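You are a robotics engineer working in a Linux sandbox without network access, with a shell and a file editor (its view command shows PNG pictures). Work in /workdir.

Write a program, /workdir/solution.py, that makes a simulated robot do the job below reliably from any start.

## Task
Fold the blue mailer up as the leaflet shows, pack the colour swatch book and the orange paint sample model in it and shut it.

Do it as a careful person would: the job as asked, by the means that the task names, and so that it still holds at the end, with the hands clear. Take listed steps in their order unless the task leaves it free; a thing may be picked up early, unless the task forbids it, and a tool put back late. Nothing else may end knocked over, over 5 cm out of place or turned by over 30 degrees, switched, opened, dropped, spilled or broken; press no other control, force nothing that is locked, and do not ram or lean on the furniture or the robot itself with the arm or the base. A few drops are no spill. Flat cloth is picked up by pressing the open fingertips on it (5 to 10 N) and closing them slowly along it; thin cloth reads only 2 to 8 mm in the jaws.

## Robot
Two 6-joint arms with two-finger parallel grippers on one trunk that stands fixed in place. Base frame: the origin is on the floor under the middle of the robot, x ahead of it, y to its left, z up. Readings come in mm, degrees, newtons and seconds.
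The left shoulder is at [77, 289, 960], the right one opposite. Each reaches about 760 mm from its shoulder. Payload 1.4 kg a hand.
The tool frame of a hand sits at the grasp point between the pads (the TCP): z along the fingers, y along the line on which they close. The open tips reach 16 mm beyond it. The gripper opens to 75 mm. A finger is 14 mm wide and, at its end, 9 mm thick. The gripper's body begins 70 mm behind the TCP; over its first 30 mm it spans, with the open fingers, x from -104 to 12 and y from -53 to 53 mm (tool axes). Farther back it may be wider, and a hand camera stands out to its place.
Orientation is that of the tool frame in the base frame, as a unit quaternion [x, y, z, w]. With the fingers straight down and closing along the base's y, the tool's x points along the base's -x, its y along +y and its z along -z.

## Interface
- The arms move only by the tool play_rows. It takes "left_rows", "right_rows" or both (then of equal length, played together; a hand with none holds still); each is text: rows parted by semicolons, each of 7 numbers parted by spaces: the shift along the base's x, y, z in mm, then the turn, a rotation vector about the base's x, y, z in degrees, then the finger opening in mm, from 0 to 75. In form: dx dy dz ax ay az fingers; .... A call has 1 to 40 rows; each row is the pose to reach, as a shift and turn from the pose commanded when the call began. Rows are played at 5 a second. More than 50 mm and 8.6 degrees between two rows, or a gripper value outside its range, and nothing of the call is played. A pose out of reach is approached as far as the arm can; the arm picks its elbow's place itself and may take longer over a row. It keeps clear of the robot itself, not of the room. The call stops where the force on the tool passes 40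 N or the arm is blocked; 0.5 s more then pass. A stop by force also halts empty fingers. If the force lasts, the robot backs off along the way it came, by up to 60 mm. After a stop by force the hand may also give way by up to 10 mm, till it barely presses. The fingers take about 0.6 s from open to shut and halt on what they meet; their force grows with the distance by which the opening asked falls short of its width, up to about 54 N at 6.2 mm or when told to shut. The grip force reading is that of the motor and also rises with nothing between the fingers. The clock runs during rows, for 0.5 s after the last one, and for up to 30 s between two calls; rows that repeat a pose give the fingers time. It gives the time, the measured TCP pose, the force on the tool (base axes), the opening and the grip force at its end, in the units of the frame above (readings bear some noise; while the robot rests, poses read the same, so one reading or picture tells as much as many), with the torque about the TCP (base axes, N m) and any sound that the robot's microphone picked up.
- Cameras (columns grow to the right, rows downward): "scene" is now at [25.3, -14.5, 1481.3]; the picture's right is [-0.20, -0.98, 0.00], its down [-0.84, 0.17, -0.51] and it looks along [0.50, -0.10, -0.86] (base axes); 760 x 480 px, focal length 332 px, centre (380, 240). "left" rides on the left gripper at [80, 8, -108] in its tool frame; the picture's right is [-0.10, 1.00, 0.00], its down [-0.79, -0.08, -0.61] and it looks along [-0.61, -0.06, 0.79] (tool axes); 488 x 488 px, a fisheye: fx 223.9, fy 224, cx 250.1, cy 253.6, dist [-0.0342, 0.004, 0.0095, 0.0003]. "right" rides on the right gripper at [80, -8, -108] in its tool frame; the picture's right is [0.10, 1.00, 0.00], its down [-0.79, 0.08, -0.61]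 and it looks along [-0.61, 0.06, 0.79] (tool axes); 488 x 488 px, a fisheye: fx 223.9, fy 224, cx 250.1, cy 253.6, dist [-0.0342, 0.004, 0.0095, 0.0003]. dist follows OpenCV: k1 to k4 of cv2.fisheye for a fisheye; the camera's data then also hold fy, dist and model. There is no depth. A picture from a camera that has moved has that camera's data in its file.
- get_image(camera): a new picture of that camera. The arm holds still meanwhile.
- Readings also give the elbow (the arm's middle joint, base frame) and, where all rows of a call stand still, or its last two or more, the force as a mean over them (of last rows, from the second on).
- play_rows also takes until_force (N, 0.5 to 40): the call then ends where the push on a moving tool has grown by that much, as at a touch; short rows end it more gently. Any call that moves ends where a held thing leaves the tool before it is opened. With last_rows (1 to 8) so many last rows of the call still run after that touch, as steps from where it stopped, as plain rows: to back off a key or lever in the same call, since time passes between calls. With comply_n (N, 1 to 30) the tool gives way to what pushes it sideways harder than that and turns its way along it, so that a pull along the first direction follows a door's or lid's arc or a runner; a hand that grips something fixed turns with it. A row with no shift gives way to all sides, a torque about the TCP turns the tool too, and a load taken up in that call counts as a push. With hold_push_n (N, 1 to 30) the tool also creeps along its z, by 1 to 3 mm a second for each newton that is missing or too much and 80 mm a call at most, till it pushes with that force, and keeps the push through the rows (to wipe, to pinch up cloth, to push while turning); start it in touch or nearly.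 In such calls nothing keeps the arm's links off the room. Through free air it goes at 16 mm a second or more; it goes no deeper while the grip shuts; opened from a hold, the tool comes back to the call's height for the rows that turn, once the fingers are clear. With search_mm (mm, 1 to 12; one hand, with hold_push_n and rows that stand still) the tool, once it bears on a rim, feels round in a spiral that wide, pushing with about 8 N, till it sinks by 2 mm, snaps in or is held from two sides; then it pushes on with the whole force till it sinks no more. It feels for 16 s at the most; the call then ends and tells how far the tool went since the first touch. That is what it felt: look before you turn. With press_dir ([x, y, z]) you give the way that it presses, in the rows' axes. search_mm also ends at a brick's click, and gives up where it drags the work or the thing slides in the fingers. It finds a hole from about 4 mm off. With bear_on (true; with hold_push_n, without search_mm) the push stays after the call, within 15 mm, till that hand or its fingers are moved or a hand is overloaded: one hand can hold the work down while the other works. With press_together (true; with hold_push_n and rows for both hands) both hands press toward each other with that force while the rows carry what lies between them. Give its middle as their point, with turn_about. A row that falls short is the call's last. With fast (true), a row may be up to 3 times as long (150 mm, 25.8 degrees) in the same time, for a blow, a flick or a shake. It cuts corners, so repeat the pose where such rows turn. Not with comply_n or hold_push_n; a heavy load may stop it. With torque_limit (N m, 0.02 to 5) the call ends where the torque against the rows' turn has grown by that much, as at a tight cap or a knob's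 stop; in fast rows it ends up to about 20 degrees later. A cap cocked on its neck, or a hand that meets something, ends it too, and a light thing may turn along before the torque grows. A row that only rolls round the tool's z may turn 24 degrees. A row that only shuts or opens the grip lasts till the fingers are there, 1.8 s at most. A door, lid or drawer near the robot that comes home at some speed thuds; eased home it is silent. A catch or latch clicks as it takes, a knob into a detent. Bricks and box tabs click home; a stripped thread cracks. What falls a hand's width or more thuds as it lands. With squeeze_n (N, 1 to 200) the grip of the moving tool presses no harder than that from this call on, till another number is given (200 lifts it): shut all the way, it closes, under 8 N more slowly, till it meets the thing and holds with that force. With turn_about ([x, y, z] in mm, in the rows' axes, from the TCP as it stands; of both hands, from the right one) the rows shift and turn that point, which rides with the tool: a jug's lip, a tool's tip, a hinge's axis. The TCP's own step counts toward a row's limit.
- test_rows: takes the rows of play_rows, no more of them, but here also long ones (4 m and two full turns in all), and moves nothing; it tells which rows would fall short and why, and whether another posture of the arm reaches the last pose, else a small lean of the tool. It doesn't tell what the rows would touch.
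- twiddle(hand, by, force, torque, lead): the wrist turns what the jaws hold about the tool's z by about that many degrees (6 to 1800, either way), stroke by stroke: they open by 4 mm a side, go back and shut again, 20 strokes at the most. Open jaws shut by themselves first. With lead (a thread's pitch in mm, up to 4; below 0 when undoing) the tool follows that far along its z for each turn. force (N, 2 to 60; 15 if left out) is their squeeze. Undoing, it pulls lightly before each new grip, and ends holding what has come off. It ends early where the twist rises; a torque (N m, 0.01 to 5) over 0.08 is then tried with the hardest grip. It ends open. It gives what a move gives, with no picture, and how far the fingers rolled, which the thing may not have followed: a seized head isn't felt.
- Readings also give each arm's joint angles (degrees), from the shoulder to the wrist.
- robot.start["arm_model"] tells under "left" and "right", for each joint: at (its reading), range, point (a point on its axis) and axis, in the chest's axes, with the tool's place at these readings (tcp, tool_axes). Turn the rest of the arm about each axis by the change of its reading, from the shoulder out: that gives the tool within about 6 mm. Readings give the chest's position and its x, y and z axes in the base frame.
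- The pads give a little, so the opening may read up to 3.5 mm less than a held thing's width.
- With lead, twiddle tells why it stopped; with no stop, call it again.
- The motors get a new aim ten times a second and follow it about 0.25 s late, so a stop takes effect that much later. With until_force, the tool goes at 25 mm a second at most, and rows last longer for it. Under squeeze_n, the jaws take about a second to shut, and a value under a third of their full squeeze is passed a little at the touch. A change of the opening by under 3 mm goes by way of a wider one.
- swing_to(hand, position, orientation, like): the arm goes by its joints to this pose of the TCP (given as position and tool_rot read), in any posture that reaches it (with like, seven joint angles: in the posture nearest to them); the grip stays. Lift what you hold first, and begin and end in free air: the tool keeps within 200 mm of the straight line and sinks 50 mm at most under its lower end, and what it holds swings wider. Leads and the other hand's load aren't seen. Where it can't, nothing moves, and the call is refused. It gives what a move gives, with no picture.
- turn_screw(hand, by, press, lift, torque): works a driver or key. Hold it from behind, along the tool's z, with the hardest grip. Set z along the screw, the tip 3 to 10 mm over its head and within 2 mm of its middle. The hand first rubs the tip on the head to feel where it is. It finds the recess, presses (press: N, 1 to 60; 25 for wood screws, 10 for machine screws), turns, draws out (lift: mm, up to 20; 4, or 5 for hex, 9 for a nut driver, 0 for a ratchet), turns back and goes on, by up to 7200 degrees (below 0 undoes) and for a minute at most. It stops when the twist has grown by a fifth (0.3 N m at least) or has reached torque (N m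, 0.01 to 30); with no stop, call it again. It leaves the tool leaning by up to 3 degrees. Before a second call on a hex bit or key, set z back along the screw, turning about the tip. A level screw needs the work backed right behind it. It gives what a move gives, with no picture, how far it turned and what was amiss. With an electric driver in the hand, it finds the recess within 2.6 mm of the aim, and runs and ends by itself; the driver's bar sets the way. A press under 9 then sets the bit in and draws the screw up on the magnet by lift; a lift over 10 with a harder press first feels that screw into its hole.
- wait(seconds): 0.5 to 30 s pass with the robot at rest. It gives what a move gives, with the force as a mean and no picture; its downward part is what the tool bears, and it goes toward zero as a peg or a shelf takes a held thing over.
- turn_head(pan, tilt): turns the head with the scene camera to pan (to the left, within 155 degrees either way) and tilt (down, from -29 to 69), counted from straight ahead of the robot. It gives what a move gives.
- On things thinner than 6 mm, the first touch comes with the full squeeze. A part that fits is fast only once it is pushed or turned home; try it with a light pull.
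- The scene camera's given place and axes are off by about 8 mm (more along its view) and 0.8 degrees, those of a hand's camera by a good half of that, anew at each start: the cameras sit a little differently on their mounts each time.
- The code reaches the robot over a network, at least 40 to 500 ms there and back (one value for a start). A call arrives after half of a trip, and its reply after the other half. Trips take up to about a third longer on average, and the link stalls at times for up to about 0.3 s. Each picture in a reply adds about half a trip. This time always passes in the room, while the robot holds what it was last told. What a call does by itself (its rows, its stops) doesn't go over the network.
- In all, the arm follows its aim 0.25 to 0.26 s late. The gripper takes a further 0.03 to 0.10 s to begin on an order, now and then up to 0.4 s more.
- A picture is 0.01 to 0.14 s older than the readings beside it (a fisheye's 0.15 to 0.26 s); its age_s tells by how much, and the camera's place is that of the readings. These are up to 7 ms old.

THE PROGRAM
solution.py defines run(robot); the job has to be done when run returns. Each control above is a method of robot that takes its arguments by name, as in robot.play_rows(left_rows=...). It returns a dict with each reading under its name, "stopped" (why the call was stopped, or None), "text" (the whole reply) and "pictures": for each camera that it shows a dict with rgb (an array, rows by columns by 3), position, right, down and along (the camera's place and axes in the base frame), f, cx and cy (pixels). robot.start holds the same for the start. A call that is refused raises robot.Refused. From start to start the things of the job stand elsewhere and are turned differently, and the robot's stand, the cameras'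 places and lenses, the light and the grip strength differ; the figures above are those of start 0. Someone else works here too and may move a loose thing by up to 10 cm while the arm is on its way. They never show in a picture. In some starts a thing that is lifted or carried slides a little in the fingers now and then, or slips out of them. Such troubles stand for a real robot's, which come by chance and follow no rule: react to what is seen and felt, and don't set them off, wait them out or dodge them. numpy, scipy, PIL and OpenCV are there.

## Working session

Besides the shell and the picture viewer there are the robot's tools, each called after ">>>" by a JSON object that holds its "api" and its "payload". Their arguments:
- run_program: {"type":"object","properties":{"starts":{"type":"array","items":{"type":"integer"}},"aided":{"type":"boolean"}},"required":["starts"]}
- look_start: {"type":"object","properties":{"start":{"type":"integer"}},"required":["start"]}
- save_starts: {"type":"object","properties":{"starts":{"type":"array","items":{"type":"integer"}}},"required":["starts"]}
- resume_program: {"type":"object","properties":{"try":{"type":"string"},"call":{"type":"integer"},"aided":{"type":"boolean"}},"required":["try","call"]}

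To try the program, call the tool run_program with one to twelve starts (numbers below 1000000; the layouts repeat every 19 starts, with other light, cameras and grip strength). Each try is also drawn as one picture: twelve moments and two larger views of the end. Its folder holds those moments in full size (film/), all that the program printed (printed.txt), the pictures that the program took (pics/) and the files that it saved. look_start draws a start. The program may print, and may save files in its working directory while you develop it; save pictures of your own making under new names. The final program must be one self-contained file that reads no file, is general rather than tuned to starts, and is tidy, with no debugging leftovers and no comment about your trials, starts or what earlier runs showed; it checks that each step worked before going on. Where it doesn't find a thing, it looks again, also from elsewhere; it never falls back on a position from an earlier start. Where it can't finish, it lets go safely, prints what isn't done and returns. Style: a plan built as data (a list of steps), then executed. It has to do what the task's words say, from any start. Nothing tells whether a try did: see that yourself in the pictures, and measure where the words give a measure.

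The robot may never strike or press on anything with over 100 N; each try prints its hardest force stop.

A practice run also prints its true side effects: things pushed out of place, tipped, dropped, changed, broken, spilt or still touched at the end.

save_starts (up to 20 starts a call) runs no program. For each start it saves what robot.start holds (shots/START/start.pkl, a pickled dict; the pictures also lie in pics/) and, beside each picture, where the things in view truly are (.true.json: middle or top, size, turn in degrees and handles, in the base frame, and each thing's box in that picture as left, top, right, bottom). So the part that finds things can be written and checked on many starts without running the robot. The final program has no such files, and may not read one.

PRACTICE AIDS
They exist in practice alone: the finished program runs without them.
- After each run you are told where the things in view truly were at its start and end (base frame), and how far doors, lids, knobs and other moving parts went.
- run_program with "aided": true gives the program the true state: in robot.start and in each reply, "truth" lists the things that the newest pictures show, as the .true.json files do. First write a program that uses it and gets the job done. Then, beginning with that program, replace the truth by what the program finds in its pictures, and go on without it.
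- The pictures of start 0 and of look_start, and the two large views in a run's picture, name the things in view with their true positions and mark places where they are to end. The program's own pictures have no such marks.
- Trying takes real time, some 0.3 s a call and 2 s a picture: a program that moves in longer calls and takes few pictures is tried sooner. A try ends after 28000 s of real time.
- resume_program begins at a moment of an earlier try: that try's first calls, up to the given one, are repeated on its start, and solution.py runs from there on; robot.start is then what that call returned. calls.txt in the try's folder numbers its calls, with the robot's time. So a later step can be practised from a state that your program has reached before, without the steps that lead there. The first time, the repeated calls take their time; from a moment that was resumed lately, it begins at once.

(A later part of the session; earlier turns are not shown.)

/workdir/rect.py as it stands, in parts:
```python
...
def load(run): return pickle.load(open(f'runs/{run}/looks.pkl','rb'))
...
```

```bash
cd /workdir && sed -n 1,300p eye.py
```

```text
from geo import *

# ---------------------------------------------------------------- pictures


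class View:
    """A picture with its lens. A camera is a frame with x to the right, y down and z along the view."""

    def __init__(self, name, picture):
        self.name = name
        self.given = frame(np.c_[picture['right'], picture['down'], picture['along']], picture['position'])
        self.focal, self.centre = vec(picture['f'], picture.get('fy', picture['f'])), vec(picture['cx'], picture['cy'])
        self.dist = picture.get('dist')
        rgb = picture['rgb'].astype(np.float32)
        light = rgb.sum(2)
        table = (light > np.percentile(light, 70)) & (abs(rgb[..., 2] - rgb[..., 0]) < .1 * light)
        self.rgb = rgb / np.median(rgb[table] if table.sum() > 1000 else rgb[light > np.percentile(light, 70)], 0)
        self.light, self.blue = self.rgb.mean(2), self.rgb[..., 2] - self.rgb[..., 0]
        self.card, self.hidden = self.blue > .3 * (self.light + .05), np.zeros(light.shape, np.float32)

    def project(self, camera, points):
        local = out_of(camera, points)
        if self.dist is None:
            return self.centre + self.focal * local[..., :2] / np.maximum(local[..., 2:], 1)
        radius = np.hypot(local[..., 0], local[..., 1]) + 1e-9
        angle = np.minimum(np.arctan2(radius, local[..., 2]), 1.6)
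        return self.centre + self.focal * local[..., :2] * (angle * self.stretch(angle) / radius)[..., None]

    def stretch(self, angle):
        return np.polyval([*self.dist[::-1], 1], angle ** 2)

    def holds(self, pixels, border=4):
        return ((pixels > border) & (pixels < vec(*self.light.shape[::-1]) - 1 - border)).all(-1)

    def hide(self, camera, parts):
        """Marks what these parts of the robot may cover."""
        for part in parts:
            ahead = part[out_of(camera, part)[:, 2] > 10]
            if len(ahead):
                cv2.fillConvexPoly(self.hidden, cv2.convexHull(self.project(camera, ahead).astype(np.int32)), 1)
        if self.dist is not None:  # the black corners of a fisheye's picture
            self.hidden[np.hypot(*(np.indices(self.light.shape) - self.centre[::-1, None, None])) > 236] = 1
        self.hidden = cv2.dilate(self.hidden, np.ones((9, 9))) * ~self.card
        self.mailer = self.evidence('mailer')

    def evidence(self, thing):
        """For each pixel 1 if it has the thing's colour, -1 if not, and 0 if the thing may lie behind it."""
        red, green, blue = np.moveaxis(self.rgb, 2, 0)
        orange = (red - blue > .55 * red + .06) & (green < .7 * red)
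        dark = (self.light < .45) & ~self.card & ~orange
        own, unsure = {'mailer': (self.card, dark | orange), 'model': (orange, self.hidden),
                       'book': (dark & (self.hidden == 0), orange)}[thing]
        if thing != 'mailer':  # print and glints
            own = cv2.morphologyEx(np.uint8(own), cv2.MORPH_CLOSE, np.ones((7, 7)))
        return np.where(own, 1, (self.hidden - 1) * (1 - unsure)).astype(np.float32)

    def match(self, camera, thing, solids, place, reach, turns, pitch):
        """Slides and turns a shape, made of convex solids, about a place.

        Gives the place at which the shape and its surroundings agree best with the picture, and how well (1 at best).
        """
        def shadow(points):
            return (eye + (points - eye) * (level - eye[2]) / np.minimum(points[:, 2:] - eye[2], -20))[:, :2]

        eye, level, found = camera[:3, 3], np.median(np.concatenate(solids)[:, 2]), []
        shapes = [[(shadow(into(place_frame(place + turn * Z, 0), solid)) - place[:2]) / pitch for solid in solids]
                  for turn in turns]
        half, reach = int(max(abs(part).max() for shape in shapes for part in shape)) + 6, int(reach / pitch)
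        offsets = pitch * np.arange(-half - reach, half + reach + 1)
        cells = np.stack(np.broadcast_arrays(*np.meshgrid(place[0] + offsets, place[1] + offsets), level), -1)
        plan = sample(self.evidence(thing), self.project(camera, cells))
        for turn, shape in zip(turns, shapes):
            inner = np.zeros((2 * half + 1,) * 2, np.float32)
            for part in shape:
                cv2.fillConvexPoly(inner, cv2.convexHull(np.int32(16 * (part + half) + .5)), 1, shift=4)
            template = 2 * inner - cv2.dilate(inner, np.ones((9, 9)))
            scores = cv2.matchTemplate(plan, template, cv2.TM_CCORR) / abs(template).sum()
            found.append((scores.max(), *(pitch * (vec(*cv2.minMaxLoc(scores)[3]) - reach)), turn))
        score, *move = max(found)
        return place + move, score


def sample(image, pixels):
    return ndimage.map_coordinates(image, [pixels[..., 1], pixels[..., 0]], order=1)


def nudged(camera, change):
    return camera @ frame(spin(change[3:]), change[:3])


def peak_offset(before, peak, after):
    return np.clip(.5 * (before - after) / np.minimum(before - 2 * peak + after, -1e-6), -.5, .5)


def find_mount(view, nominal, gap):
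    """Where a hand's camera truly sits on its gripper, from the outline of the fingers in its picture."""
    points, directions = [], []
    for side in (1, -1):
        corners = vec((-44.9, 0, -56), (-6.6, 0, 0), (6.9, 0, 0), (6.9, 2.52, 0), (6.9, 7.28, -27.2), (6.9, 20.2, -58.3))
        corners = (corners + gap / 2 * Y) * (1, side, 1)
        for a, b, count in zip(corners, corners[1:], (14, 3, 1, 10, 12)):
            points += [a + (b - a) * share for share in (np.arange(count) + .7) / (count + .4)]
            directions += [side * unit(b - a)] * count
    points, directions, change = np.array(points), np.array(directions), np.zeros(6)
    for reach in (16, 10, 5, 3, 2):
        pixels = view.project(nudged(nominal, change), points)
        along = view.project(nudged(nominal, change), points + .3 * directions) - pixels
        normal = unit(np.c_[along[:, 1], -along[:, 0]])
        offsets = np.arange(-reach - 2, reach + 2.01, .5)
        light = sample(view.light, pixels[:, None] + offsets[:, None] * normal[:, None]) + .04
        dark = np.median(sample(view.light, pixels - 3 * normal)) + .04
        rise = light[:, 6:-2] + light[:, 5:-3] - light[:, 3:-5] - light[:, 2:-6]
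        rise *= (light[:, :-8] < 1.7 * dark) & (light[:, 8:] > 1.35 * light[:, :-8])
        rows, best = np.arange(len(points)), rise[:, 1:-1].argmax(1) + 1
        found = rise[rows, best] > .4 * dark
        shift = offsets[4:-4][best] + .5 * peak_offset(*(rise[rows, best + k] for k in (-1, 0, 1)))
        edge = pixels + normal * shift[:, None]

        def misfit(x):
            return np.r_[2 * ((view.project(nudged(nominal, x), points) - edge) * normal).sum(1)[found],
                         x[:3] / 4, x[3:] / .46]

        change = least_squares(misfit, change, loss='soft_l1', f_scale=max(1, reach / 4)).x
    return change, (abs(misfit(change)[:-6]) < 1.5).sum() / len(points)


# ---------------------------------------------------------------- the mailer's edges in a picture

def rim_table():
    """Points along the outlines: panel, place, outward normal and the panel across a crease (or -1)."""
    rows = []
    for index, panel in enumerate(PANELS.values()):
        a, b = panel.outline, np.roll(panel.outline, -1, 0)
        sense = np.sign(np.sum(a[:, 0] * b[:, 1] - a[:, 1] * b[:, 0]))
        for start, edge in zip(a, b - a):
            length = np.linalg.norm(edge)
            normal = sense * vec(edge[1], -edge[0]) / length
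            for run in np.linspace(3, length - 3, int(length / 4)) if length > 8 else ():
                point = start + edge * run / length
                across = [k for k, other in enumerate(PANELS.values())
                          if k != index and inside((point + normal)[None], other.outline)[0]]
                rows.append([index, *point, *normal, (across + [-1])[0]])
    return np.array(rows)


def carried_by(name):
    return [] if name == 'base' else carried_by(PANELS[name].parent) + [name]


RIM = rim_table()
MOVES_WITH = np.array([[crease in carried_by(name) for crease in CREASES] for name in PANELS])


def ray_hits(origin, rays, frames):
    """The distance along each ray to each panel."""
    hits = []
    for matrix, panel in zip(frames, PANELS.values()):
        start, local = out_of(matrix, origin), rays @ matrix[:3, :3]
        run = -start[2] / np.where(abs(local[:, 2]) < 1e-9, 1e-9, local[:, 2])
        hits.append(np.where((run > 0) & inside(start[:2] + local[:, :2] * run[:, None], panel.outline), run, np.inf))
    return np.array(hits)


class Edges(NamedTuple):
    panel: np.ndarray
    point: np.ndarray
    outward: np.ndarray
    along: np.ndarray
    plain: np.ndarray  # whether something other than blue card lies beyond the edge


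def visible_edges(camera, frames):
    panel, across, eye = RIM[:, 0].astype(int), RIM[:, 5].astype(int), camera[:3, 3]
    matrix = frames[panel]
    normal, outward = matrix[:, :3, 2], np.einsum('nij,nj->ni', matrix[:, :3, :2], RIM[:, 3:5])
    point = np.einsum('nij,nj->ni', matrix[:, :3, :2], RIM[:, 1:3]) + matrix[:, :3, 3]
    sight = unit(eye - point)
    facing = (sight * normal).sum(1)
    point = point + CARD / 2 * normal * np.sign(facing)[:, None]
    bent = (frames[across][:, :3, 2] * normal).sum(1) < .9
    shown = np.flatnonzero((abs(facing) > .12) & ((across < 0) | bent) & (sight @ camera[:3, 2] < -.3))

    def behind(targets):
        hits = ray_hits(eye, unit(targets - eye), frames)
        hits[panel[shown], np.arange(len(shown))] = np.inf
        return hits.min(0) - np.linalg.norm(point[shown] - eye, axis=1)

    shown = shown[behind(point[shown] - 2 * outward[shown]) > -3]
    depth = behind(point[shown] + 3 * outward[shown] / np.maximum(abs(facing[shown]), .4)[:, None])
    cut = (across[shown] < 0) & ((sight * outward).sum(1)[shown] > .25)
    keep = depth > np.where(across[shown] < 0, 8, -6)
    plain, shown = (np.isinf(depth) | cut)[keep], shown[keep]
    return Edges(panel[shown], point[shown], outward[shown], np.cross(normal, outward)[shown], plain)


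def trace_edges(view, camera, edges, reach):
    """Looks across each edge: its normal in the picture, how far off it is, whether it's found or at least in view."""
    pixels = view.project(camera, edges.point)
    along = unit(view.project(camera, edges.point + .5 * edges.along) - pixels)
    normal = np.c_[along[:, 1], -along[:, 0]]
    normal *= np.sign((normal * (view.project(camera, edges.point + .5 * edges.outward) - pixels)).sum(1))[:, None]
    offsets = np.arange(-reach - 3, reach + 3.01, .5)
    grid = pixels[:, None, None] + offsets[:, None, None] * normal[:, None, None] + \
        vec(-2, 0, 2)[:, None] * along[:, None, None]
    blue, light = sample(view.blue, grid).mean(2), sample(view.light, grid).mean(2)
    card = blue > .3 * (light + .05)
    dark = (blue < .2 * (light + .05)) & ((light < .33) | (sample(view.hidden, grid[:, :, 1]) > .5))
    fall = (blue[:, 4:-8] + blue[:, 5:-7] - blue[:, 7:-5] - blue[:, 8:-4]) / 2
    fall /= np.maximum(blue[:, 2:-10], blue[:, 10:-2]).clip(0) + .04
    fall = np.where(edges.plain[:, None], fall * ~dark[:, 12:], 2.5 * abs(fall) * (card[:, 12:] & card[:, 8:-4]))
    fall *= card[:, :-12] & card[:, 2:-10]
    offsets, rows, last = offsets[6:-6], np.arange(len(pixels)), fall.shape[1] - 2
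    best = np.clip((np.minimum(fall, .6) + .1 * fall - .15 * abs(offsets) / reach).argmax(1), 1, last)
    for _ in range(3):
        best = np.clip(best - 1 + np.argmax([fall[rows, best + k] for k in (-1, 0, 1)], 0), 1, last)
    before, peak, after = (fall[rows, best + k] for k in (-1, 0, 1))
    middle = dark.shape[1] // 2
    in_view = view.holds(pixels) & ~dark[:, middle - 6:middle + 7].any(1)
    found = (peak > .22) & (peak >= before) & (peak >= after)
    return normal, offsets[best] + .5 * peak_offset(before, peak, after), found, in_view


# ---------------------------------------------------------------- what is believed

class Belief:
    """A Kalman filter over the mailer's place and creases and the errors of the scene camera and the arms."""
    PLACE, HEIGHT, SCENE = [0, 1, 3], 2, np.arange(21, 27)
    CREASE = {name: 4 + k for k, name in enumerate(CREASES)}
    JOINTS = {LEFT: np.arange(27, 33), RIGHT: np.arange(33, 39)}
    POSTURE = {LEFT: np.arange(39, 45), RIGHT: np.arange(45, 51)}  # the part that holds near one posture only
    POSTURE_SPREAD = vec(.35, .35, .4, .5, .45, .45)

    def __init__(self):
        self.mean, self.cov, self.mount, self.nominal = np.zeros(51), np.eye(51), {}, {}
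        self.locked = {}  # the creases that can no longer move: their angles and spreads
        self.assume(self.HEIGHT, TABLE + CARD / 2, 1)
        self.assume(self.SCENE, 0, vec(6, 6, 10, .8, .8, .8))
        for hand in HANDS:
            self.assume(self.JOINTS[hand], 0, vec(1, 1.5, 1.5, 2.5, 2.5, 2.5))
            self.assume(self.POSTURE[hand], 0, self.POSTURE_SPREAD)

    def assume(self, index, value, spread):
        self.mean[index] = value
        self.cov[index, :] = 0
        self.cov[:, index] = 0
        self.cov[index, index] = np.square(spread)

    def doubt(self, index, spread):
        self.cov[index, index] += np.square(spread)
        for name, lock in self.locked.items():
            self.assume(self.CREASE[name], *lock)

    def loosen(self, camera):
        """Allows for what may have changed since the last picture."""
        self.doubt(self.PLACE, vec(2, 2, 1))
        for name, angle in self.angles.items():
            self.doubt(self.CREASE[name], max((9 if abs(angle) > 5 else 1) - self.spread(name) ** 2, 0) ** .5)
        if camera in HANDS:
            self.assume(self.POSTURE[camera], 0, self.POSTURE_SPREAD)

    def spread(self, name):
        return self.cov[self.CREASE[name], self.CREASE[name]] ** .5

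    def observe(self, rows, misses, spread):
        gain = self.cov @ rows.T @ np.linalg.inv(rows @ self.cov @ rows.T + spread ** 2 * np.eye(len(rows)))
        self.mean, self.cov = self.mean + gain @ misses, self.cov - gain @ rows @ self.cov

    @property
    def place(self):
        return self.mean[self.PLACE]

    @property
    def pose(self):
        return frame(spin(Z * self.mean[3]), self.mean[:3])

    @property
    def angles(self):
        return dict(zip(CREASES, self.mean[4:21]))

    def frames(self):
        return {name: self.pose @ matrix for name, matrix in panel_frames(self.angles).items()}

    def offsets(self, hand):
        return self.mean[self.JOINTS[hand]] + self.mean[self.POSTURE[hand]]

    def camera(self, view):
        """The true frame of a picture's camera, and its shift and turn for a change of each belief."""
        motion = np.zeros((6, len(self.mean)))
        if view.name not in HANDS:
            camera = nudged(view.given, self.mean[self.SCENE])
            motion[:, self.SCENE] = np.kron(np.eye(2), camera[:3, :3])
            return camera, motion
        hand, read = view.name, view.given @ np.linalg.inv(self.nominal[view.name])
        q = solve_joints(hand, read[:3, 3], read[:3, :3])[0] + self.offsets(hand)
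        motion[:, self.JOINTS[hand]] = motion[:, self.POSTURE[hand]] = jacobian(hand, q, self.mount[hand][:3, 3])
        tip, axes = hand_pose(hand, q)
        return frame(axes, tip) @ self.mount[hand], motion

    def measure(self, view, reach):
        """The visible edges, how they shift in the picture with each belief, and what the picture shows of them."""
```

```bash
cd /workdir && cat sh.py ev2.py; grep -n "PANELS = " -A28 geo.py | head -60; tail -n1 runs/042_start{100,103,104,109,111,113,95}/log.txt | grep -o 'flap:.*'
```

```text
"""sh.py RUN:n,n ... : pictures with the fit"""
from ev import *
ims=[]
for arg in sys.argv[1:]:
    run,ns=arg.split(':'); run=run.replace('/','_start')
    for l in load(run):
        if str(l['n']) in ns.split(','):
            if os.environ.get('T'): b=belief(l); v=mkview(l,b); b=b.fitted(v,b.mean)
            elif 'post' in l: b=prior(l); v=mkview(l,b); b.mean=l['post']; b.share=l['share']
            else: b=prior(l); b.doubt(b.PLACE,vec(2,2,1)); b.doubt(np.arange(4,21),np.where(abs(b.mean[4:21])>10,3,1)); v=mkview(l,b); b=b.seen(v)
            im=draw(l,b,v); cv2.putText(im,f"{run[9:]} {l['n']} {step_of(run,l['n'])} {b.share:.2f}",(4,16),0,.5,(255,255,0),1); ims.append(im)
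mont(ims,3)
from ev import *
names=[p.name for p in plan.PLAN]
for run in sys.argv[2:]:
    run=run.replace('/','_start'); print('#',run)
    for l in load(run):
        step=step_of(run,l['n'])
        if step not in sys.argv[1].split(','): continue
        b=prior(l); p,a,t=truth(l)
        if abs(wrap(b.place[2]-p[2]))>90: continue
        b.locked={k:v for q in plan.PLAN[:names.index(step)] for k,v in q.locks.items()}
        for s in HANDS:
            if s+' wing' in b.locked: b.locked[s+' wing']=(88,3)
        b.doubt(b.PLACE,vec(0,0,0)); e0,a0=errs(b,l); v=mkview(l,b); b=b.seen(v); e,a1=errs(b,l)
        print(l['n'],l['cam'][0],'%.2f>%.2f'%(l.get('share',0),b.share),f'[{ints(e0)}]>[{ints(e)}]',*[f'{SHORT[k]}={a[k]:.0f}:{a0[k]:.0f}>{a1[k]:.0f}' for k in ('lid','flap') if a[k]>5],end='; ')
    print()
281:PANELS = mailer_panels()
282-CREASES = list(PANELS)[1:]
283-
284-
285-def panel_frames(angles):
286-    """For each panel, the frame that takes the flat blank to where that panel stands."""
287-    frames = {'base': np.eye(4)}
288-    for name in CREASES:
289-        panel = PANELS[name]
290-        axes = spin(np.cross(panel.outward, Z) * angles.get(name, 0))
291-        frames[name] = frames[panel.parent] @ frame(axes, panel.crease - axes @ panel.crease)
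292-    return frames
293-
294-
295-def card_distance(points, frames):
296-    return np.min([polygon_distance(out_of(matrix, points), PANELS[name].outline) for name, matrix in frames.items()], 0)
297-
298-
299-def touching(frames, name, point, axes):
300-    """The pose in which shut fingers just touch the outer face of a panel, their tip at a point of the blank."""
301-    matrix = frames[name]
302-    tip = into(matrix, vec(*point, 0))
303-    fingers = out_of(matrix, SHUT_FINGERS @ axes.T + tip)
304-    depth = fingers[inside(fingers, PANELS[name].outline), 2].max(initial=2)
305-    return Way(tip - matrix[:3, 2] * (depth + CARD / 2), axes)
306-
307-
308-SHUT_FINGERS = finger_points(0)
309-
flap:440 lid:457 end:544
flap:467 lid:484 end:585
flap:452 lid:471 end:582
flap:462 lid:479 end:524
flap:482 lid:499 end:580
flap:440 lid:459 end:538
flap:428 lid:447 end:494
```

```bash
cd /workdir && sed -n 300,419p eye.py; sed -n 255,281p geo.py; cat ev.py | head -50
```

```text
        """The visible edges, how they shift in the picture with each belief, and what the picture shows of them."""
        (camera, motion), frames = self.camera(view), self.frames()
        edges = visible_edges(camera, np.array(list(frames.values())))
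        normal, miss, found, in_view = trace_edges(view, camera, edges, reach)
        pixels = view.project(camera, edges.point)
        slope = np.stack([((view.project(camera, edges.point + .1 * v) - pixels) * normal).sum(1) * 10
                          for v in np.eye(3)], 1)
        rows = -np.c_[slope, np.cross(edges.point - camera[:3, 3], slope) * RAD] @ motion
        rows[:, :3], rows[:, 3] = slope, np.cross(edges.point - self.mean[:3], slope)[:, 2] * RAD
        for k, name in enumerate(CREASES):
            axis = frames[name][:3, :3] @ np.cross(PANELS[name].outward, Z)
            lever = edges.point - into(frames[name], PANELS[name].crease)
            rows[:, 4 + k] = np.cross(lever, slope) @ axis * RAD * MOVES_WITH[edges.panel, k]
        return edges, rows, miss, found, in_view

    def fitted(self, view, guess, free=(), reaches=(24, 16, 10, 6, 4, 3, 2.5)):
        """The belief that a picture leads to from a first guess, which for the free entries replaces the old belief.

        Its share tells how many of the plain edges in view lie where they should, its merit how likely it is.
        """
        trial, information, near = copy.copy(self), np.linalg.inv(self.cov), view.name in HANDS
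        trial.mean, prior = guess, self.guess(list(free), guess[list(free)])
        for reach in reaches:
            edges, rows, miss, found, in_view = trial.measure(view, reach if near else .6 * reach + .5)
            change = np.zeros(len(guess))
            for scale in reach / vec(1, 2, 3, 4, 4):
                weight = found * np.where(edges.plain, 1, .4) / (1 + ((miss - rows @ change) / scale) ** 2)
                weight /= max(1.5, reach / 2) ** 2
                total = information + rows.T * weight @ rows
                change = np.linalg.solve(total, rows.T * weight @ miss + information @ (prior - trial.mean))
            trial.mean = trial.mean + change
        hit, telling = found & (abs(miss) < 1.5), in_view & edges.plain
        trial.cov, trial.share = np.linalg.inv(total), ((hit & telling).sum() + 12) / (telling.sum() + 12)
        camera, cover, change = trial.camera(view)[0], np.zeros_like(view.hidden), trial.mean - self.mean
        for index, matrix in enumerate(trial.frames().values()):
            rim = into(matrix, RIM[RIM[:, 0] == index, 1:4] * (1, 1, 0))
            cv2.fillPoly(cover, [np.int32(view.project(camera, rim) + .5)], 1)
        trial.merit = np.where(edges.plain, 2 * hit - 1, hit - .3)[in_view].sum() + \
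            (cover * view.mailer).sum() / (30 if near else 8) - 3 * np.sqrt(change @ information @ change)
        return trial

    def guess(self, index, value):
        mean = self.mean.copy()
        mean[index] = value
        return mean

    def seen(self, view, first=None):
        """The belief after a picture; creases that are in doubt are tried at all their angles."""
        doubtful = [name for name in CREASES if self.spread(name) > 6]
        free, best = [self.CREASE[name] for name in doubtful], self.fitted(view, self.mean if first is None else first)
        for name in doubtful * min(len(doubtful), 2):
            angles = [angle for angle in range(0, 136 if name == 'flap' else 91, 15)
                      if abs(angle - best.angles[name]) > 8 and abs(angle - self.angles[name]) < 5 * self.spread(name) + 8]
            trials = [self.fitted(view, best.guess(self.CREASE[name], angle), free, (12, 7, 4, 2.5)) for angle in angles]
            best = max([best] + trials, key=lambda trial: trial.merit)
        return best

    def sought(self, view, reach, turn):
        """The belief after a picture in which the mailer may have shifted and turned this far."""
        camera, place = self.camera(view)[0], self.place
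        solids = [into(matrix, PANELS[name].corners) + self.mean[self.HEIGHT] * Z
                  for name, matrix in panel_frames(self.angles).items()]
        for reach, turns in ((reach, np.arange(-turn, turn + 1, 6)), (24, np.arange(-6, 7, 2))):
            place = view.match(camera, 'mailer', solids, place, reach, turns, 4)[0]
        return self.seen(view, self.guess(self.PLACE, place))


# ---------------------------------------------------------------- the other things on the table

ITEMS = {'book': vec(115, 36, 16), 'model': vec(100, 42, 19)}
TRAY_FLOOR, TRAY_HALF = TABLE + 4, 112


def match_item(view, camera, name, place, reach, turn=90):
    """The place of the book or the model, within a reach and a turn of a place, and how well the picture agrees."""
    corners = lattice([(-.5, .5), (-.5, .5), (0, 1)], 1)
    taper = 1 - corners[:, 2:] * (vec(.3, .3, 0) if name == 'model' else 0)
    solids = [corners * taper * ITEMS[name] + TRAY_FLOOR * Z]
    place, rough = view.match(camera, name, solids, place, reach, np.arange(-turn, turn + 1, 12), 4)
    place, fine = view.match(camera, name, solids, place, 15, np.arange(-6, 7, 2), 1.5)
    return place, (rough + fine) / 2


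def share_in_mailer(view, camera, pose, name):
    """How much of the book or the model is seen through the mailer's opening."""
    length, width, _ = ITEMS[name]
    opening = view.project(camera, into(pose, lattice([(-78, 78), (-46, 46), (61, 61)], 2)))
    return (sample(view.evidence(name), opening) > .5).sum() * 4 / (length * width)


class Site(NamedTuple):
    """The room on the table, in x from its front edge to what stands at its back, and the middle of the tray."""
    front: float
    back: float
    tray: np.ndarray

    def crowding(self, angles, places):
        """For each place of the mailer, how far it reaches beyond that room."""
        outlines = {name: into(matrix, PANELS[name].corners) for name, matrix in panel_frames(angles).items()}
        points = np.concatenate(list(outlines.values()))
        whole, base, low = (at_places(places, part) for part in (points, outlines['base'], points[points[:, 2] < 30]))
        on_tray = TRAY_HALF - abs(low[..., :2] - self.tray).max(2).min(1)
        return np.maximum([whole[..., 0].max(1) + 8 - self.back, STAND_FRONT + 10 - whole[..., 0].min(1),
                           self.front + 5 - base[..., 0].min(1), on_tray, .6 * (on_tray + 18)], 0).sum(0)

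    def support(self, places, way):
        """For each place of the mailer, the room that the table's edge leaves to a fingertip that stands on it."""
        return (at_places(places, way.at[None])[:, 0, 0] - self.front - 6) / 2


def find_site(view, camera, frames, tray):
    xs = np.arange(150, 860, 4.)
    cells = np.stack(np.broadcast_arrays(xs[:, None], np.arange(-60, 440, 4.), TABLE), -1)
    light, blue, hidden = (sample(image, view.project(camera, cells)) for image in (view.light, view.blue, view.hidden))
    rough = ndimage.maximum_filter(light, 3) - ndimage.minimum_filter(light, 3) > .22 * light
    known = (hidden == 0) & (np.linalg.norm(cells[..., :2] - tray, axis=2) > 1.25 * TRAY_HALF)
    known &= card_distance(cells.reshape(-1, 3), frames).reshape(known.shape) > 14
    taken, middle = known & (rough | (light < .5) | (abs(blue) > .2 * light)), frames['base'][0, 3]
    front = xs[(xs < middle) & (taken.sum(1) > .5 * known.sum(1))].max(initial=xs[0])
    return Site(front, xs[(xs > middle + 60) & (taken.sum(1) > 5)].min(initial=xs[-1]), tray)
def mailer_panels():
    def both(*half):
        return np.r_[vec(*half), vec(*half)[::-1] * (-1, 1)]

    panels = {
        'base': Panel('', 0 * X, 0 * X, both((88.3, -51.5), (88.3, 51.5))),
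        'front': Panel('base', -51.5 * Y, -Y, both((.1, -102), (7, -105), (10, -112.3), (85, -112.3), (85, -51.5))),
        'back': Panel('base', 51.5 * Y, Y, both((85, 51.5), (85, 112.4))),
        'lid': Panel('back', 112.4 * Y, Y, both((77, 112.4), (77, 212))),
        'flap': Panel('lid', 212 * Y, Y, both((72, 212), (72, 252), (67, 264), (55, 269)))}
    ear = vec((85, 54), (127, 54), (131, 58), (131, 96), (105, 109), (85, 112))
    for side in HANDS:
        for name, parent, crease, outline in (
                ('front ear', 'front', 85, ear * (1, -1)),
                ('back ear', 'back', 85, ear),
                ('outer', 'base', 88.3, vec((88.3, -52), (149.4, -52), (149.4, 52), (88.3, 52))),
                ('top', side + ' outer', 149.4, vec((149.4, -49), (156.3, -48.5), (156.3, 48.5), (149.4, 49))),
                ('inner', side + ' top', 156.3, vec((156.3, -48.5), (213.5, -45.5), (213.5, -11), (216.5, -9),
                                                    (216.5, 9), (213.5, 11), (213.5, 45.5), (156.3, 48.5))),
                ('wing', 'lid', 77, vec((77, 113.5), (85, 114.5), (97, 120), (113, 135), (128, 160), (128, 189),
                                        (77, 208)))):
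            s = -SIGN[side]
            panels[f'{side} {name}'] = Panel(parent, s * crease * X, s * X, outline * (s, 1))
    return panels


PANELS = mailer_panels()
"""ev.py RUN... : tracking from the saved priors, without the truth"""
import sys,time
from pk import *
def prior(l):
    b=Belief(); b.mean,b.cov,b.mount,b.nominal=l['mean'].copy(),l['cov'].copy(),l['mount'],l['nominal']
    b.locked=l.get('locked',{})
    if l['cam'] in HANDS: b.assume(b.POSTURE[l['cam']],0,b.POSTURE_SPREAD)
    return b
def mkview(l,b):
    v=View(l['cam'],l['pic']); parts=[]
    for h in HANDS:
        r=l['reading']; ax=Rotation.from_quat(r[h+'_tool_rot']).as_matrix(); q=solve_joints(h,r[h+'_position']+TIP*ax[:,2],ax)[0]+b.offsets(h)
        parts+=arm_parts(h,q,max(r[h+'_opening'],0))[:3 if h==l['cam'] else None]
    v.hide(b.camera(v)[0],parts); return v
def truth(l):
    m=l['truth']['blue mailer']; return vec(*m['centre'][:2],m['yaw']),{k:l['truth'][v]['now'] for k,v in TRUE.items() if v in l['truth']},m['tilt']
def errs(b,l):
    p,a,t=truth(l); d=b.pose[:2,:2].T@(p[:2]-b.place[:2]); return vec(*d,wrap(p[2]-b.place[2])),{k:a[k]-b.angles[k] for k in a}
def draw(l,b,v,zoom=None):
    im=l['pic']['rgb'].copy(); im[v.hidden>0]=im[v.hidden>0]*.6+(60,0,0); cam=b.camera(v)[0]; k=1; o=vec(0,0)
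    if l['cam']=='scene':
        o=np.clip(v.project(cam,b.mean[:3]+50*Z)-122,0,(760-244,480-244)).astype(int); k=2; im=cv2.resize(im[o[1]:o[1]+244,o[0]:o[0]+244],None,fx=2,fy=2,interpolation=cv2.INTER_CUBIC)
    ed,rows,miss,found,inv=b.measure(v,2.5)
    for p,pl,f,m,i in zip((v.project(cam,ed.point)-o+.5)*k-.5,ed.plain,found,miss,inv):
        if i: cv2.circle(im,tuple(int(x) for x in p),1,((0,255,0) if pl else (0,255,255)) if f and abs(m)<1.5 else ((255,0,0) if pl else (255,0,255)),-1)
    return im
if __name__=='__main__':
  for run in sys.argv[1:]:
    print('#',run); t=time.time()
    for l in load(run):
        b=prior(l); b.doubt(b.PLACE,vec(2,2,1)); b.doubt(np.arange(4,21),np.where(abs(b.mean[4:21])>10,3,1))
        e0,a0=errs(b,l); v=mkview(l,b); b=b.seen(v); e,a=errs(b,l); step=step_of(run,l['n'])
        if b.share<.7 or abs(e).max()>5 or max(abs(x) for k,x in a.items() if 'ear' not in k or 'ear' in step)>6 or os.environ.get('A'):
            print(l['n'],step,l['cam'],'%.2f'%b.share,'t%d'%truth(l)[2],f'[{ints(e0)}]->[{ints(e)}]',' '.join(f'{SHORT[k]}:{a0[k]:.0f}>{a[k]:.0f}' for k in a if abs(a[k])>5 or abs(a0[k])>12),flush=True)
    print('t',round(time.time()-t))
```

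```bash
cd /workdir && export OMP_NUM_THREADS=1 OPENBLAS_NUM_THREADS=1; timeout 200 python3 sh.py 042/109:504,505,511,512 042/103:517,518 042/99:499 042/113:537 042/100:543
```

```text
(no output)
```

View /workdir/v/m.png

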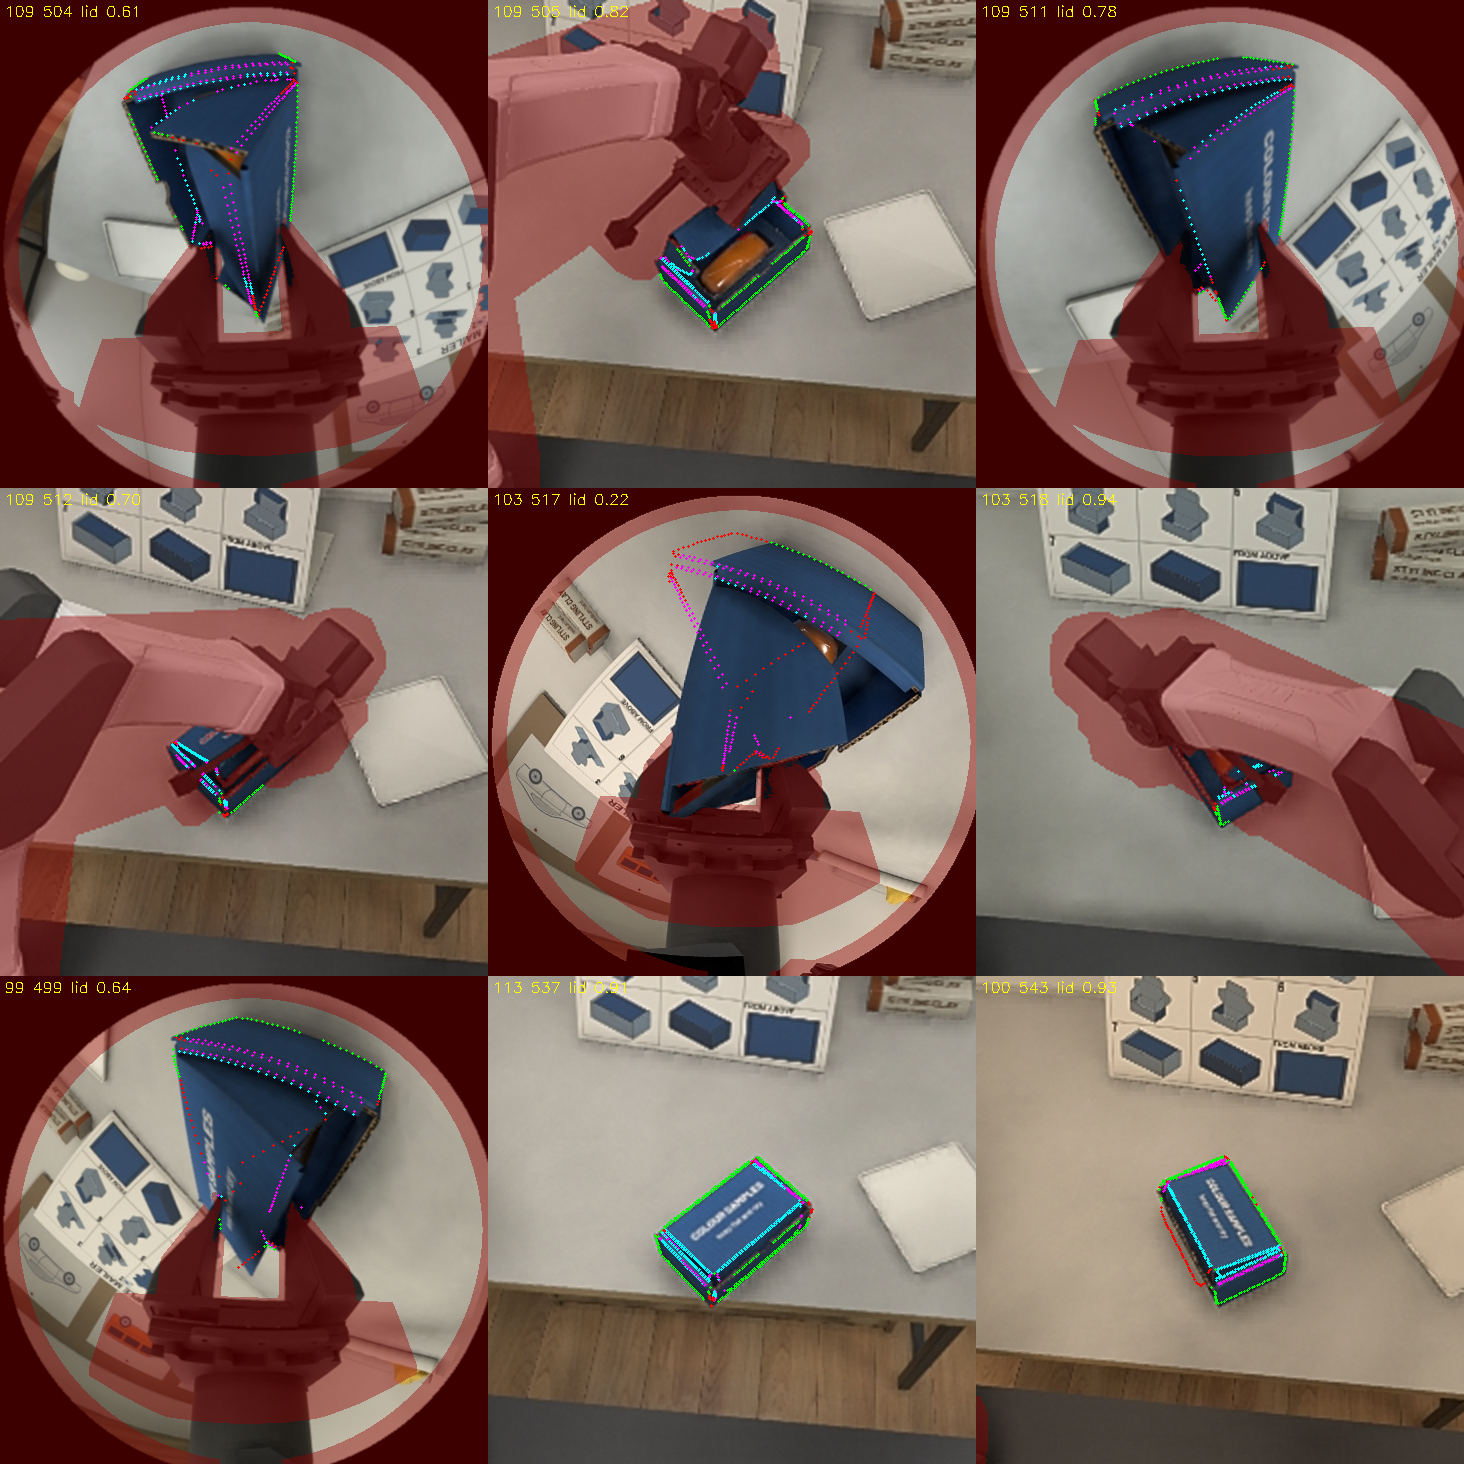

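```bash
cd /workdir && export OMP_NUM_THREADS=1 OPENBLAS_NUM_THREADS=1; cat > fl.py <<'E'
import pickle,glob,sys,numpy as np
for pat in sys.argv[1:]:
  for f in sorted(glob.glob(f'runs/{pat}_start*/log.pkl')):
    L=pickle.load(open(f,'rb')); T={}; rows=[]
    for c,k,r in L:
        for t in r.get('truth') or []: T[t['name'].replace('blue mailer ','')]=t
        if 't' in r and all(n in T for n in ('tuck flap','lid','left lid wing','right lid wing','front wall')): rows.append([r['t']]+[T[n]['now'] for n in ('tuck flap','lid','left lid wing','right lid wing','front wall')])
    a=np.array(rows)
    if not len(a) or a[:,2].max()<85: continue
    dt=np.diff(a[:,0],prepend=a[0,0]); i=np.flatnonzero((a[:,1]>100))[0]; j=np.flatnonzero(a[:,2]>45)[0]; k=np.flatnonzero(a[:,2]>58)[0]
    print(f[5:-8],'flapmax %.0f t>120 %.0f t>130 %.0f at45 %.0f at58 %.0f'%(a[:,1].max(),dt[a[:,1]>120].sum(),dt[a[:,1]>130].sum(),a[j,1],a[k-1,1]),'wings %.0f %.0f > %.0f %.0f'%(*a[i,3:5],*a[-1,3:5]),'F %.0f>%.0f'%(a[i,5],a[-1,5]),'final lid %.1f flap %.1f'%(a[-1,2],a[-1,1]))
E
timeout 500 python3 fl.py 038 039 040 041 042
```

```text
038_start24 flapmax 150 t>120 35 t>130 30 at45 131 at58 131 wings 86 85 > 89 89 F 84>84 final lid 78.7 flap 96.6
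038_start25 flapmax 150 t>120 43 t>130 40 at45 135 at58 129 wings 86 92 > 88 92 F 82>82 final lid 67.7 flap 99.0Traceback (most recent call last):
  File "/workdir/fl.py", line 10, in <module>
    dt=np.diff(a[:,0],prepend=a[0,0]); i=np.flatnonzero((a[:,1]>100))[0]; j=np.flatnonzero(a[:,2]>45)[0]; k=np.flatnonzero(a[:,2]>58)[0]
                                         ~~~~~~~~~~~~~~~~~~~~~~~~~~~~^^^
IndexError: index 0 is out of bounds for axis 0 with size 0
```

```bash
cd /workdir && export OMP_NUM_THREADS=1 OPENBLAS_NUM_THREADS=1; sed -i 's/if not len(a) or a\[:,2\].max()<85: continue/if not len(a) or a[:,2].max()<85 or a[:,1].max()<101: continue/' fl.py; timeout 500 python3 fl.py 038 039 040 041 042
```

```text
038_start24 flapmax 150 t>120 35 t>130 30 at45 131 at58 131 wings 86 85 > 89 89 F 84>84 final lid 78.7 flap 96.6
038_start25 flapmax 150 t>120 43 t>130 40 at45 135 at58 129 wings 86 92 > 88 92 F 82>82 final lid 67.7 flap 99.0
038_start31 flapmax 140 t>120 12 t>130 12 at45 138 at58 138 wings 88 90 > 89 90 F 87>86 final lid 86.8 flap 92.3
039_start57 flapmax 134 t>120 9 t>130 6 at45 104 at58 104 wings 85 93 > 89 93 F 91>91 final lid 53.6 flap 61.1
039_start58 flapmax 105 t>120 0 t>130 0 at45 84 at58 84 wings 88 93 > 88 93 F 86>86 final lid 52.9 flap 47.3
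039_start62 flapmax 124 t>120 3 t>130 0 at45 110 at58 110 wings 91 92 > 90 92 F 83>83 final lid 91.4 flap 88.0
039_start63 flapmax 134 t>120 9 t>130 5 at45 122 at58 122 wings 89 94 > 89 94 F 83>83 final lid 91.4 flap 88.0
039_start64 flapmax 128 t>120 11 t>130 0 at45 100 at58 100 wings 86 85 > 89 88 F 87>91 final lid 53.9 flap 58.1
039_start66 flapmax 125 t>120 4 t>130 0 at45 118 at58 118 wings 90 92 > 90 92 F 83>83 final lid 91.4 flap 88.0
039_start67 flapmax 119 t>120 0 t>130 0 at45 99 at58 99 wings 92 94 > 92 94 F 87>89 final lid 52.7 flap 53.8
039_start74 flapmax 127 t>120 4 t>130 0 at45 106 at58 98 wings 90 87 > 90 89 F 91>91 final lid 53.5 flap 56.8
039_start75 flapmax 134 t>120 15 t>130 11 at45 118 at58 118 wings 84 93 > 89 93 F 87>89 final lid 90.9 flap 88.6
040_start101 flapmax 129 t>120 25 t>130 0 at45 128 at58 127 wings 87 87 > 89 89 F 85>84 final lid 91.4 flap 88.1
040_start112 flapmax 130 t>120 22 t>130 2 at45 126 at58 126 wings 86 87 > 89 89 F 87>87 final lid 91.4 flap 88.1
040_start98 flapmax 129 t>120 23 t>130 0 at45 124 at58 124 wings 86 88 > 89 89 F 86>86 final lid 91.4 flap 88.1
041_start106 flapmax 132 t>120 28 t>130 5 at45 126 at58 126 wings 86 86 > 89 89 F 86>85 final lid 91.4 flap 88.1
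041_start107 flapmax 132 t>120 32 t>130 5 at45 128 at58 128 wings 88 87 > 89 89 F 84>83 final lid 91.4 flap 88.0
041_start108 flapmax 130 t>120 44 t>130 0 at45 124 at58 123 wings 86 88 > 89 89 F 85>85 final lid 91.4 flap 88.1
041_start96 flapmax 126 t>120 25 t>130 0 at45 123 at58 123 wings 87 88 > 89 89 F 86>86 final lid 91.4 flap 88.1
042_start100 flapmax 141 t>120 56 t>130 22 at45 123 at58 123 wings 92 93 > 92 93 F 84>84 final lid 74.6 flap 98.5
042_start102 flapmax 133 t>120 33 t>130 22 at45 132 at58 133 wings 90 93 > 90 93 F 87>86 final lid 89.2 flap 90.2
042_start104 flapmax 151 t>120 46 t>130 20 at45 121 at58 121 wings 89 94 > 89 94 F 83>83 final lid 72.7 flap 98.5
042_start109 flapmax 129 t>120 26 t>130 0 at45 127 at58 127 wings 93 94 > 92 94 F 84>84 final lid 87.4 flap 91.4
042_start110 flapmax 139 t>120 65 t>130 30 at45 130 at58 130 wings 95 94 > 94 93 F 85>85 final lid 77.1 flap 97.9
042_start111 flapmax 136 t>120 47 t>130 23 at45 123 at58 123 wings 94 90 > 94 89 F 86>86 final lid 86.0 flap 92.7
042_start113 flapmax 136 t>120 51 t>130 22 at45 126 at58 126 wings 90 92 > 90 92 F 84>84 final lid 79.0 flap 96.7
042_start95 flapmax 134 t>120 31 t>130 7 at45 133 at58 125 wings 91 90 > 91 90 F 86>85 final lid 87.8 flap 91.2
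042_start97 flapmax 134 t>120 33 t>130 19 at45 131 at58 132 wings 90 90 > 90 90 F 86>85 final lid 89.7 flap 89.6
042_start99 flapmax 128 t>120 23 t>130 0 at45 124 at58 124 wings 90 91 > 90 91 F 86>86 final lid 89.9 flap 89.5
```

```bash
cd /workdir && set -f; ./lg 042 98 '== right inner' | cut -c1-150 | head -40; ./lg 042 97 | head -48 | cut -c1-130
```

```text
# 042_start98
366 == right inner wall err[-1 -5 y0] | 
378 item 0.76 0.76 [ 2. -8. -2.] err[-4 2 y0] | lid=1
384 down r[-86 -256 7] F[-2 1 4] op64 err[-4 2 y0] | 
386 picked r[-86 -257 93] F[0 1 0] op35 err[-4 2 y0] | 
392 SET r[1 -3 15] F[5 2 -2] op35 err[-3 3 y-1] | F=87 B=87 lfe=89 lbe=89 lo=90 lt=86 li=93 rfe=89 rbe=89 ro=90 rt=87 ri=92 col[6 -6 19 y-180 t6] ora[
394 -- swatch book err[-2 -3 y-1] | 
397 == swatch book err[-4 1 y-1] | col[6 -2 10 y-180 t0] ora[-112 -181 12 y-149 t0]
403 item 0.69 0.69 [ 1. -6. 0.] err[-4 2 y-1] | 
409 down l[-114 -191 8] F[1 0 4] op63 err[-4 2 y-1] | 
411 picked l[-114 -187 92] F[0 1 -1] op39 err[-4 2 y-1] | 
417 SET l[1 -4 25] F[1 -2 -1] op39 err[-6 3 y0] | F=86 B=87 lfe=89 lbe=89 lo=90 lt=86 li=93 rfe=89 rbe=89 ro=90 rt=87 ri=92 col[7 -3 10 y-180 t0] ora[
419 -- paint sample err[22 142 y48] | lid=-3
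paint sample: the mailer is not where it should be
420 BEFORE err[22 142 y48] | F=86 B=87 lid=-3 lfe=89 lbe=89 lo=90 lt=86 li=93 rfe=89 rbe=89 ro=90 rt=87 ri=92
423 AFTER err[-1 6 y0] | F=86 B=87 lid=-3 lfe=89 lbe=89 lo=90 lt=86 li=93 rfe=89 rbe=89 ro=90 rt=87 ri=92 at 340 314 87 site 238 686 470 -39
426 == paint sample err[-1 6 y0] | col[6 -3 10 y179 t0] ora[1 -4 27 y1 t0]
TROUBLE ['fold_wing:600', 'settle:184']
right wing: there is no place at which the hands reach the work
427 BEFORE err[-1 6 y0] | F=86 B=87 lid=-3 lfe=89 lbe=89 lo=90 lt=86 li=93 rfe=89 rbe=89 ro=90 rt=87 ri=92
430 AFTER err[-1 6 y0] | F=86 B=87 lid=-3 lfe=89 lbe=89 lo=90 lt=86 li=93 rfe=89 rbe=89 ro=90 rt=87 ri=92 at 340 314 87 site 238 686 470 -39
TROUBLE ['fold_wing:600', 'settle:184']
right wing: there is no place at which the hands reach the work
431 BEFORE err[-1 6 y0] | F=86 B=87 lid=-3 lfe=89 lbe=89 lo=90 lt=86 li=93 rfe=89 rbe=89 ro=90 rt=87 ri=92
434 AFTER err[-1 6 y0] | F=86 B=87 lid=-3 lfe=89 lbe=89 lo=90 lt=86 li=93 rfe=89 rbe=89 ro=90 rt=87 ri=92 at 340 314 87 site 238 686 470 -39
TROUBLE ['fold_wing:600', 'settle:184']
right wing: there is no place at which the hands reach the work
435 BEFORE err[-1 6 y0] | F=86 B=87 lid=-3 lfe=89 lbe=89 lo=90 lt=86 li=93 rfe=89 rbe=89 ro=90 rt=87 ri=92
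438 AFTER err[-1 6 y0] | F=86 B=87 lid=-3 lfe=89 lbe=89 lo=90 lt=86 li=93 rfe=89 rbe=89 ro=90 rt=87 ri=92 at 340 314 87 site 238 686 470 -39
TROUBLE ['fold_wing:600', 'settle:184']
right wing: there is no place at which the hands reach the work
439 BEFORE err[-1 6 y0] | F=86 B=87 lid=-3 lfe=89 lbe=89 lo=90 lt=86 li=93 rfe=89 rbe=89 ro=90 rt=87 ri=92
442 AFTER err[-1 6 y0] | F=86 B=87 lid=-3 lfe=89 lbe=89 lo=90 lt=86 li=93 rfe=89 rbe=89 ro=90 rt=87 ri=92 at 340 314 87 site 238 686 470 -39
TROUBLE ['fold_wing:600', 'settle:184']
right wing: there is no place at which the hands reach the work
443 == right wing err[-1 6 y0] | 
GAVE UP right wing
446 END err[-1 6 y0] | F=86 B=87 lid=-3 lfe=89 lbe=89 lo=90 lt=86 li=93 rfe=89 rbe=89 ro=90 rt=87 ri=92 col[6 -3 10 y179 t0] ora[1 -3 27 y1 t0]
t 878.2 {'roll_side:512': 8, 'roll_side:514': 8, 'tight pick:531': -17, 'tight pack:588': -22}
marks survey:1 front wall:16 back wall:77 back wall upright:110 lback ear:121 lfront ear:144 louter wall:175 linner wall:194 rback ear:233 rfront ear:
# 042_start97
11 look right 0.99 [35 2 -5]
15 -- survey err[1 7 y1] | 
16 == survey err[0 7 y0] | at 333 200 -67 site 202 622 436 -212
23 pushed [349. 213. -55.] l[180 -5 3] F[-1 -5 6] op0 err[-5 28 y9] | 
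27 found err[1 8 y-1] | at 351 213 -58 site 202 622 436 -212
33 STOP stopped in row 14 (left hand): the force on the tool passed its limit at 40
TROUBLE ['fold_front:377', 'slide:219', 'go:170']
front wall: stopped in row 14 (left hand): the force on the tool passed its limit at 40 N (the readings are from after the stop); 
33 BEFORE err[1 9 y0] | 
41 AFTER err[2 8 y0] | at 352 214 -57 site 202 622 436 -212
48 pushed [365. 231. -46.] l[181 -33 3] F[-1 -8 8] op0 err[0 15 y3] | 
52 found err[3 8 y0] | at 364 230 -49 site 202 622 436 -212
58 pushed [373. 248. -47.] l[68 -92 2] F[-2 -4 4] op0 err[-1 31 y2] | 
62 found err[3 8 y0] | at 379 248 -47 site 202 622 436 -212
68 STOP stopped in row 15 (left hand): the force on the tool passed its limit at 40
TROUBLE ['fold_front:377', 'slide:219', 'go:170']
front wall: stopped in row 15 (left hand): the force on the tool passed its limit at 40 N (the readings are from after the stop); 
68 BEFORE err[3 7 y0] | 
76 AFTER err[3 8 y0] | at 379 248 -47 site 202 622 436 -212
83 STOP stopped in row 15 (left hand): the force on the tool passed its limit at 40
TROUBLE ['fold_front:377', 'slide:219', 'go:170']
front wall: stopped in row 15 (left hand): the force on the tool passed its limit at 40 N (the readings are from after the stop); 
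83 BEFORE err[2 10 y2] | 
91 AFTER err[4 7 y0] | at 381 251 -46 site 202 622 436 -212
98 pushed [402. 284. -26.] l[184 -9 2] F[-5 -12 14] op0 err[1 23 y7] | 
102 found err[6 6 y0] | at 398 284 -31 site 202 622 436 -212
108 pushed [399. 309. -20.] l[185 -32 2] F[-5 -9 12] op0 err[4 13 y4] | 
112 found err[7 5 y0] | at 402 303 -23 site 202 622 436 -212
118 touch [1. 0.8] l[-52 -81 2] F[0 1 9] op74 err[7 6 y0] | 
123 squeezed 5.2 l[-49 -83 0] F[-2 -1 18] op64 err[7 3 y0] | 
124 lift 8.2 l[-50 -71 22] F[-1 -5 20] op58 err[7 3 y0] | F=44
135 squeezed 4.9 l[-52 -86 -1] F[-1 -1 21] op57 err[6 1 y0] | F=15
136 lift 7.2 l[-53 -73 20] F[-2 -5 20] op53 err[6 1 y0] | F=60
145 scoop 24 l[-56 -74 24] F[1 0 -1] op40 err[7 7 y0] | F=29
146 pinch l[-56 -73 30] F[0 0 1] op2 err[10 10 y-2] | F=44
150 over l[-56 -15 23] F[-1 0 7] op2 err[8 3 y1] | F=148 lfe=-26 rfe=-26
151 -- front wall err[6 -3 y0] z2 t1 | F=81 lfe=-12 rfe=-12
152 == front wall err[6 2 y0] z2 t1 | 
160 pinch l[-57 -55 25] F[1 -1 0] op2 err[-2 8 y0] | lfe=-4
172 press l[-26 -18 0] F[0 0 12] op0 err[-7 5 y2] | F=76 B=12 lid=8 lfe=-9
181 back held r[46 19 164] F[2 2 0] op0 err[-7 5 y2] | B=100
184 -- back wall err[-5 2 y2] | B=52 lid=1
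187 == back wall err[-8 0 y1] | 
191 pinch r[37 142 120] F[0 0 1] op2 err[-7 -1 y1] | 
195 back over r[34 -76 85] F[1 -1 6] op2 err[-18 -3 y3] | B=140 lid=10 rbe=-8
196 -- back wall upright err[-17 -3 y3] z2 t1 | B=79 lid=1 rbe=-1
197 == back wall upright err[-10 4 y1] z2 t1 | 
```

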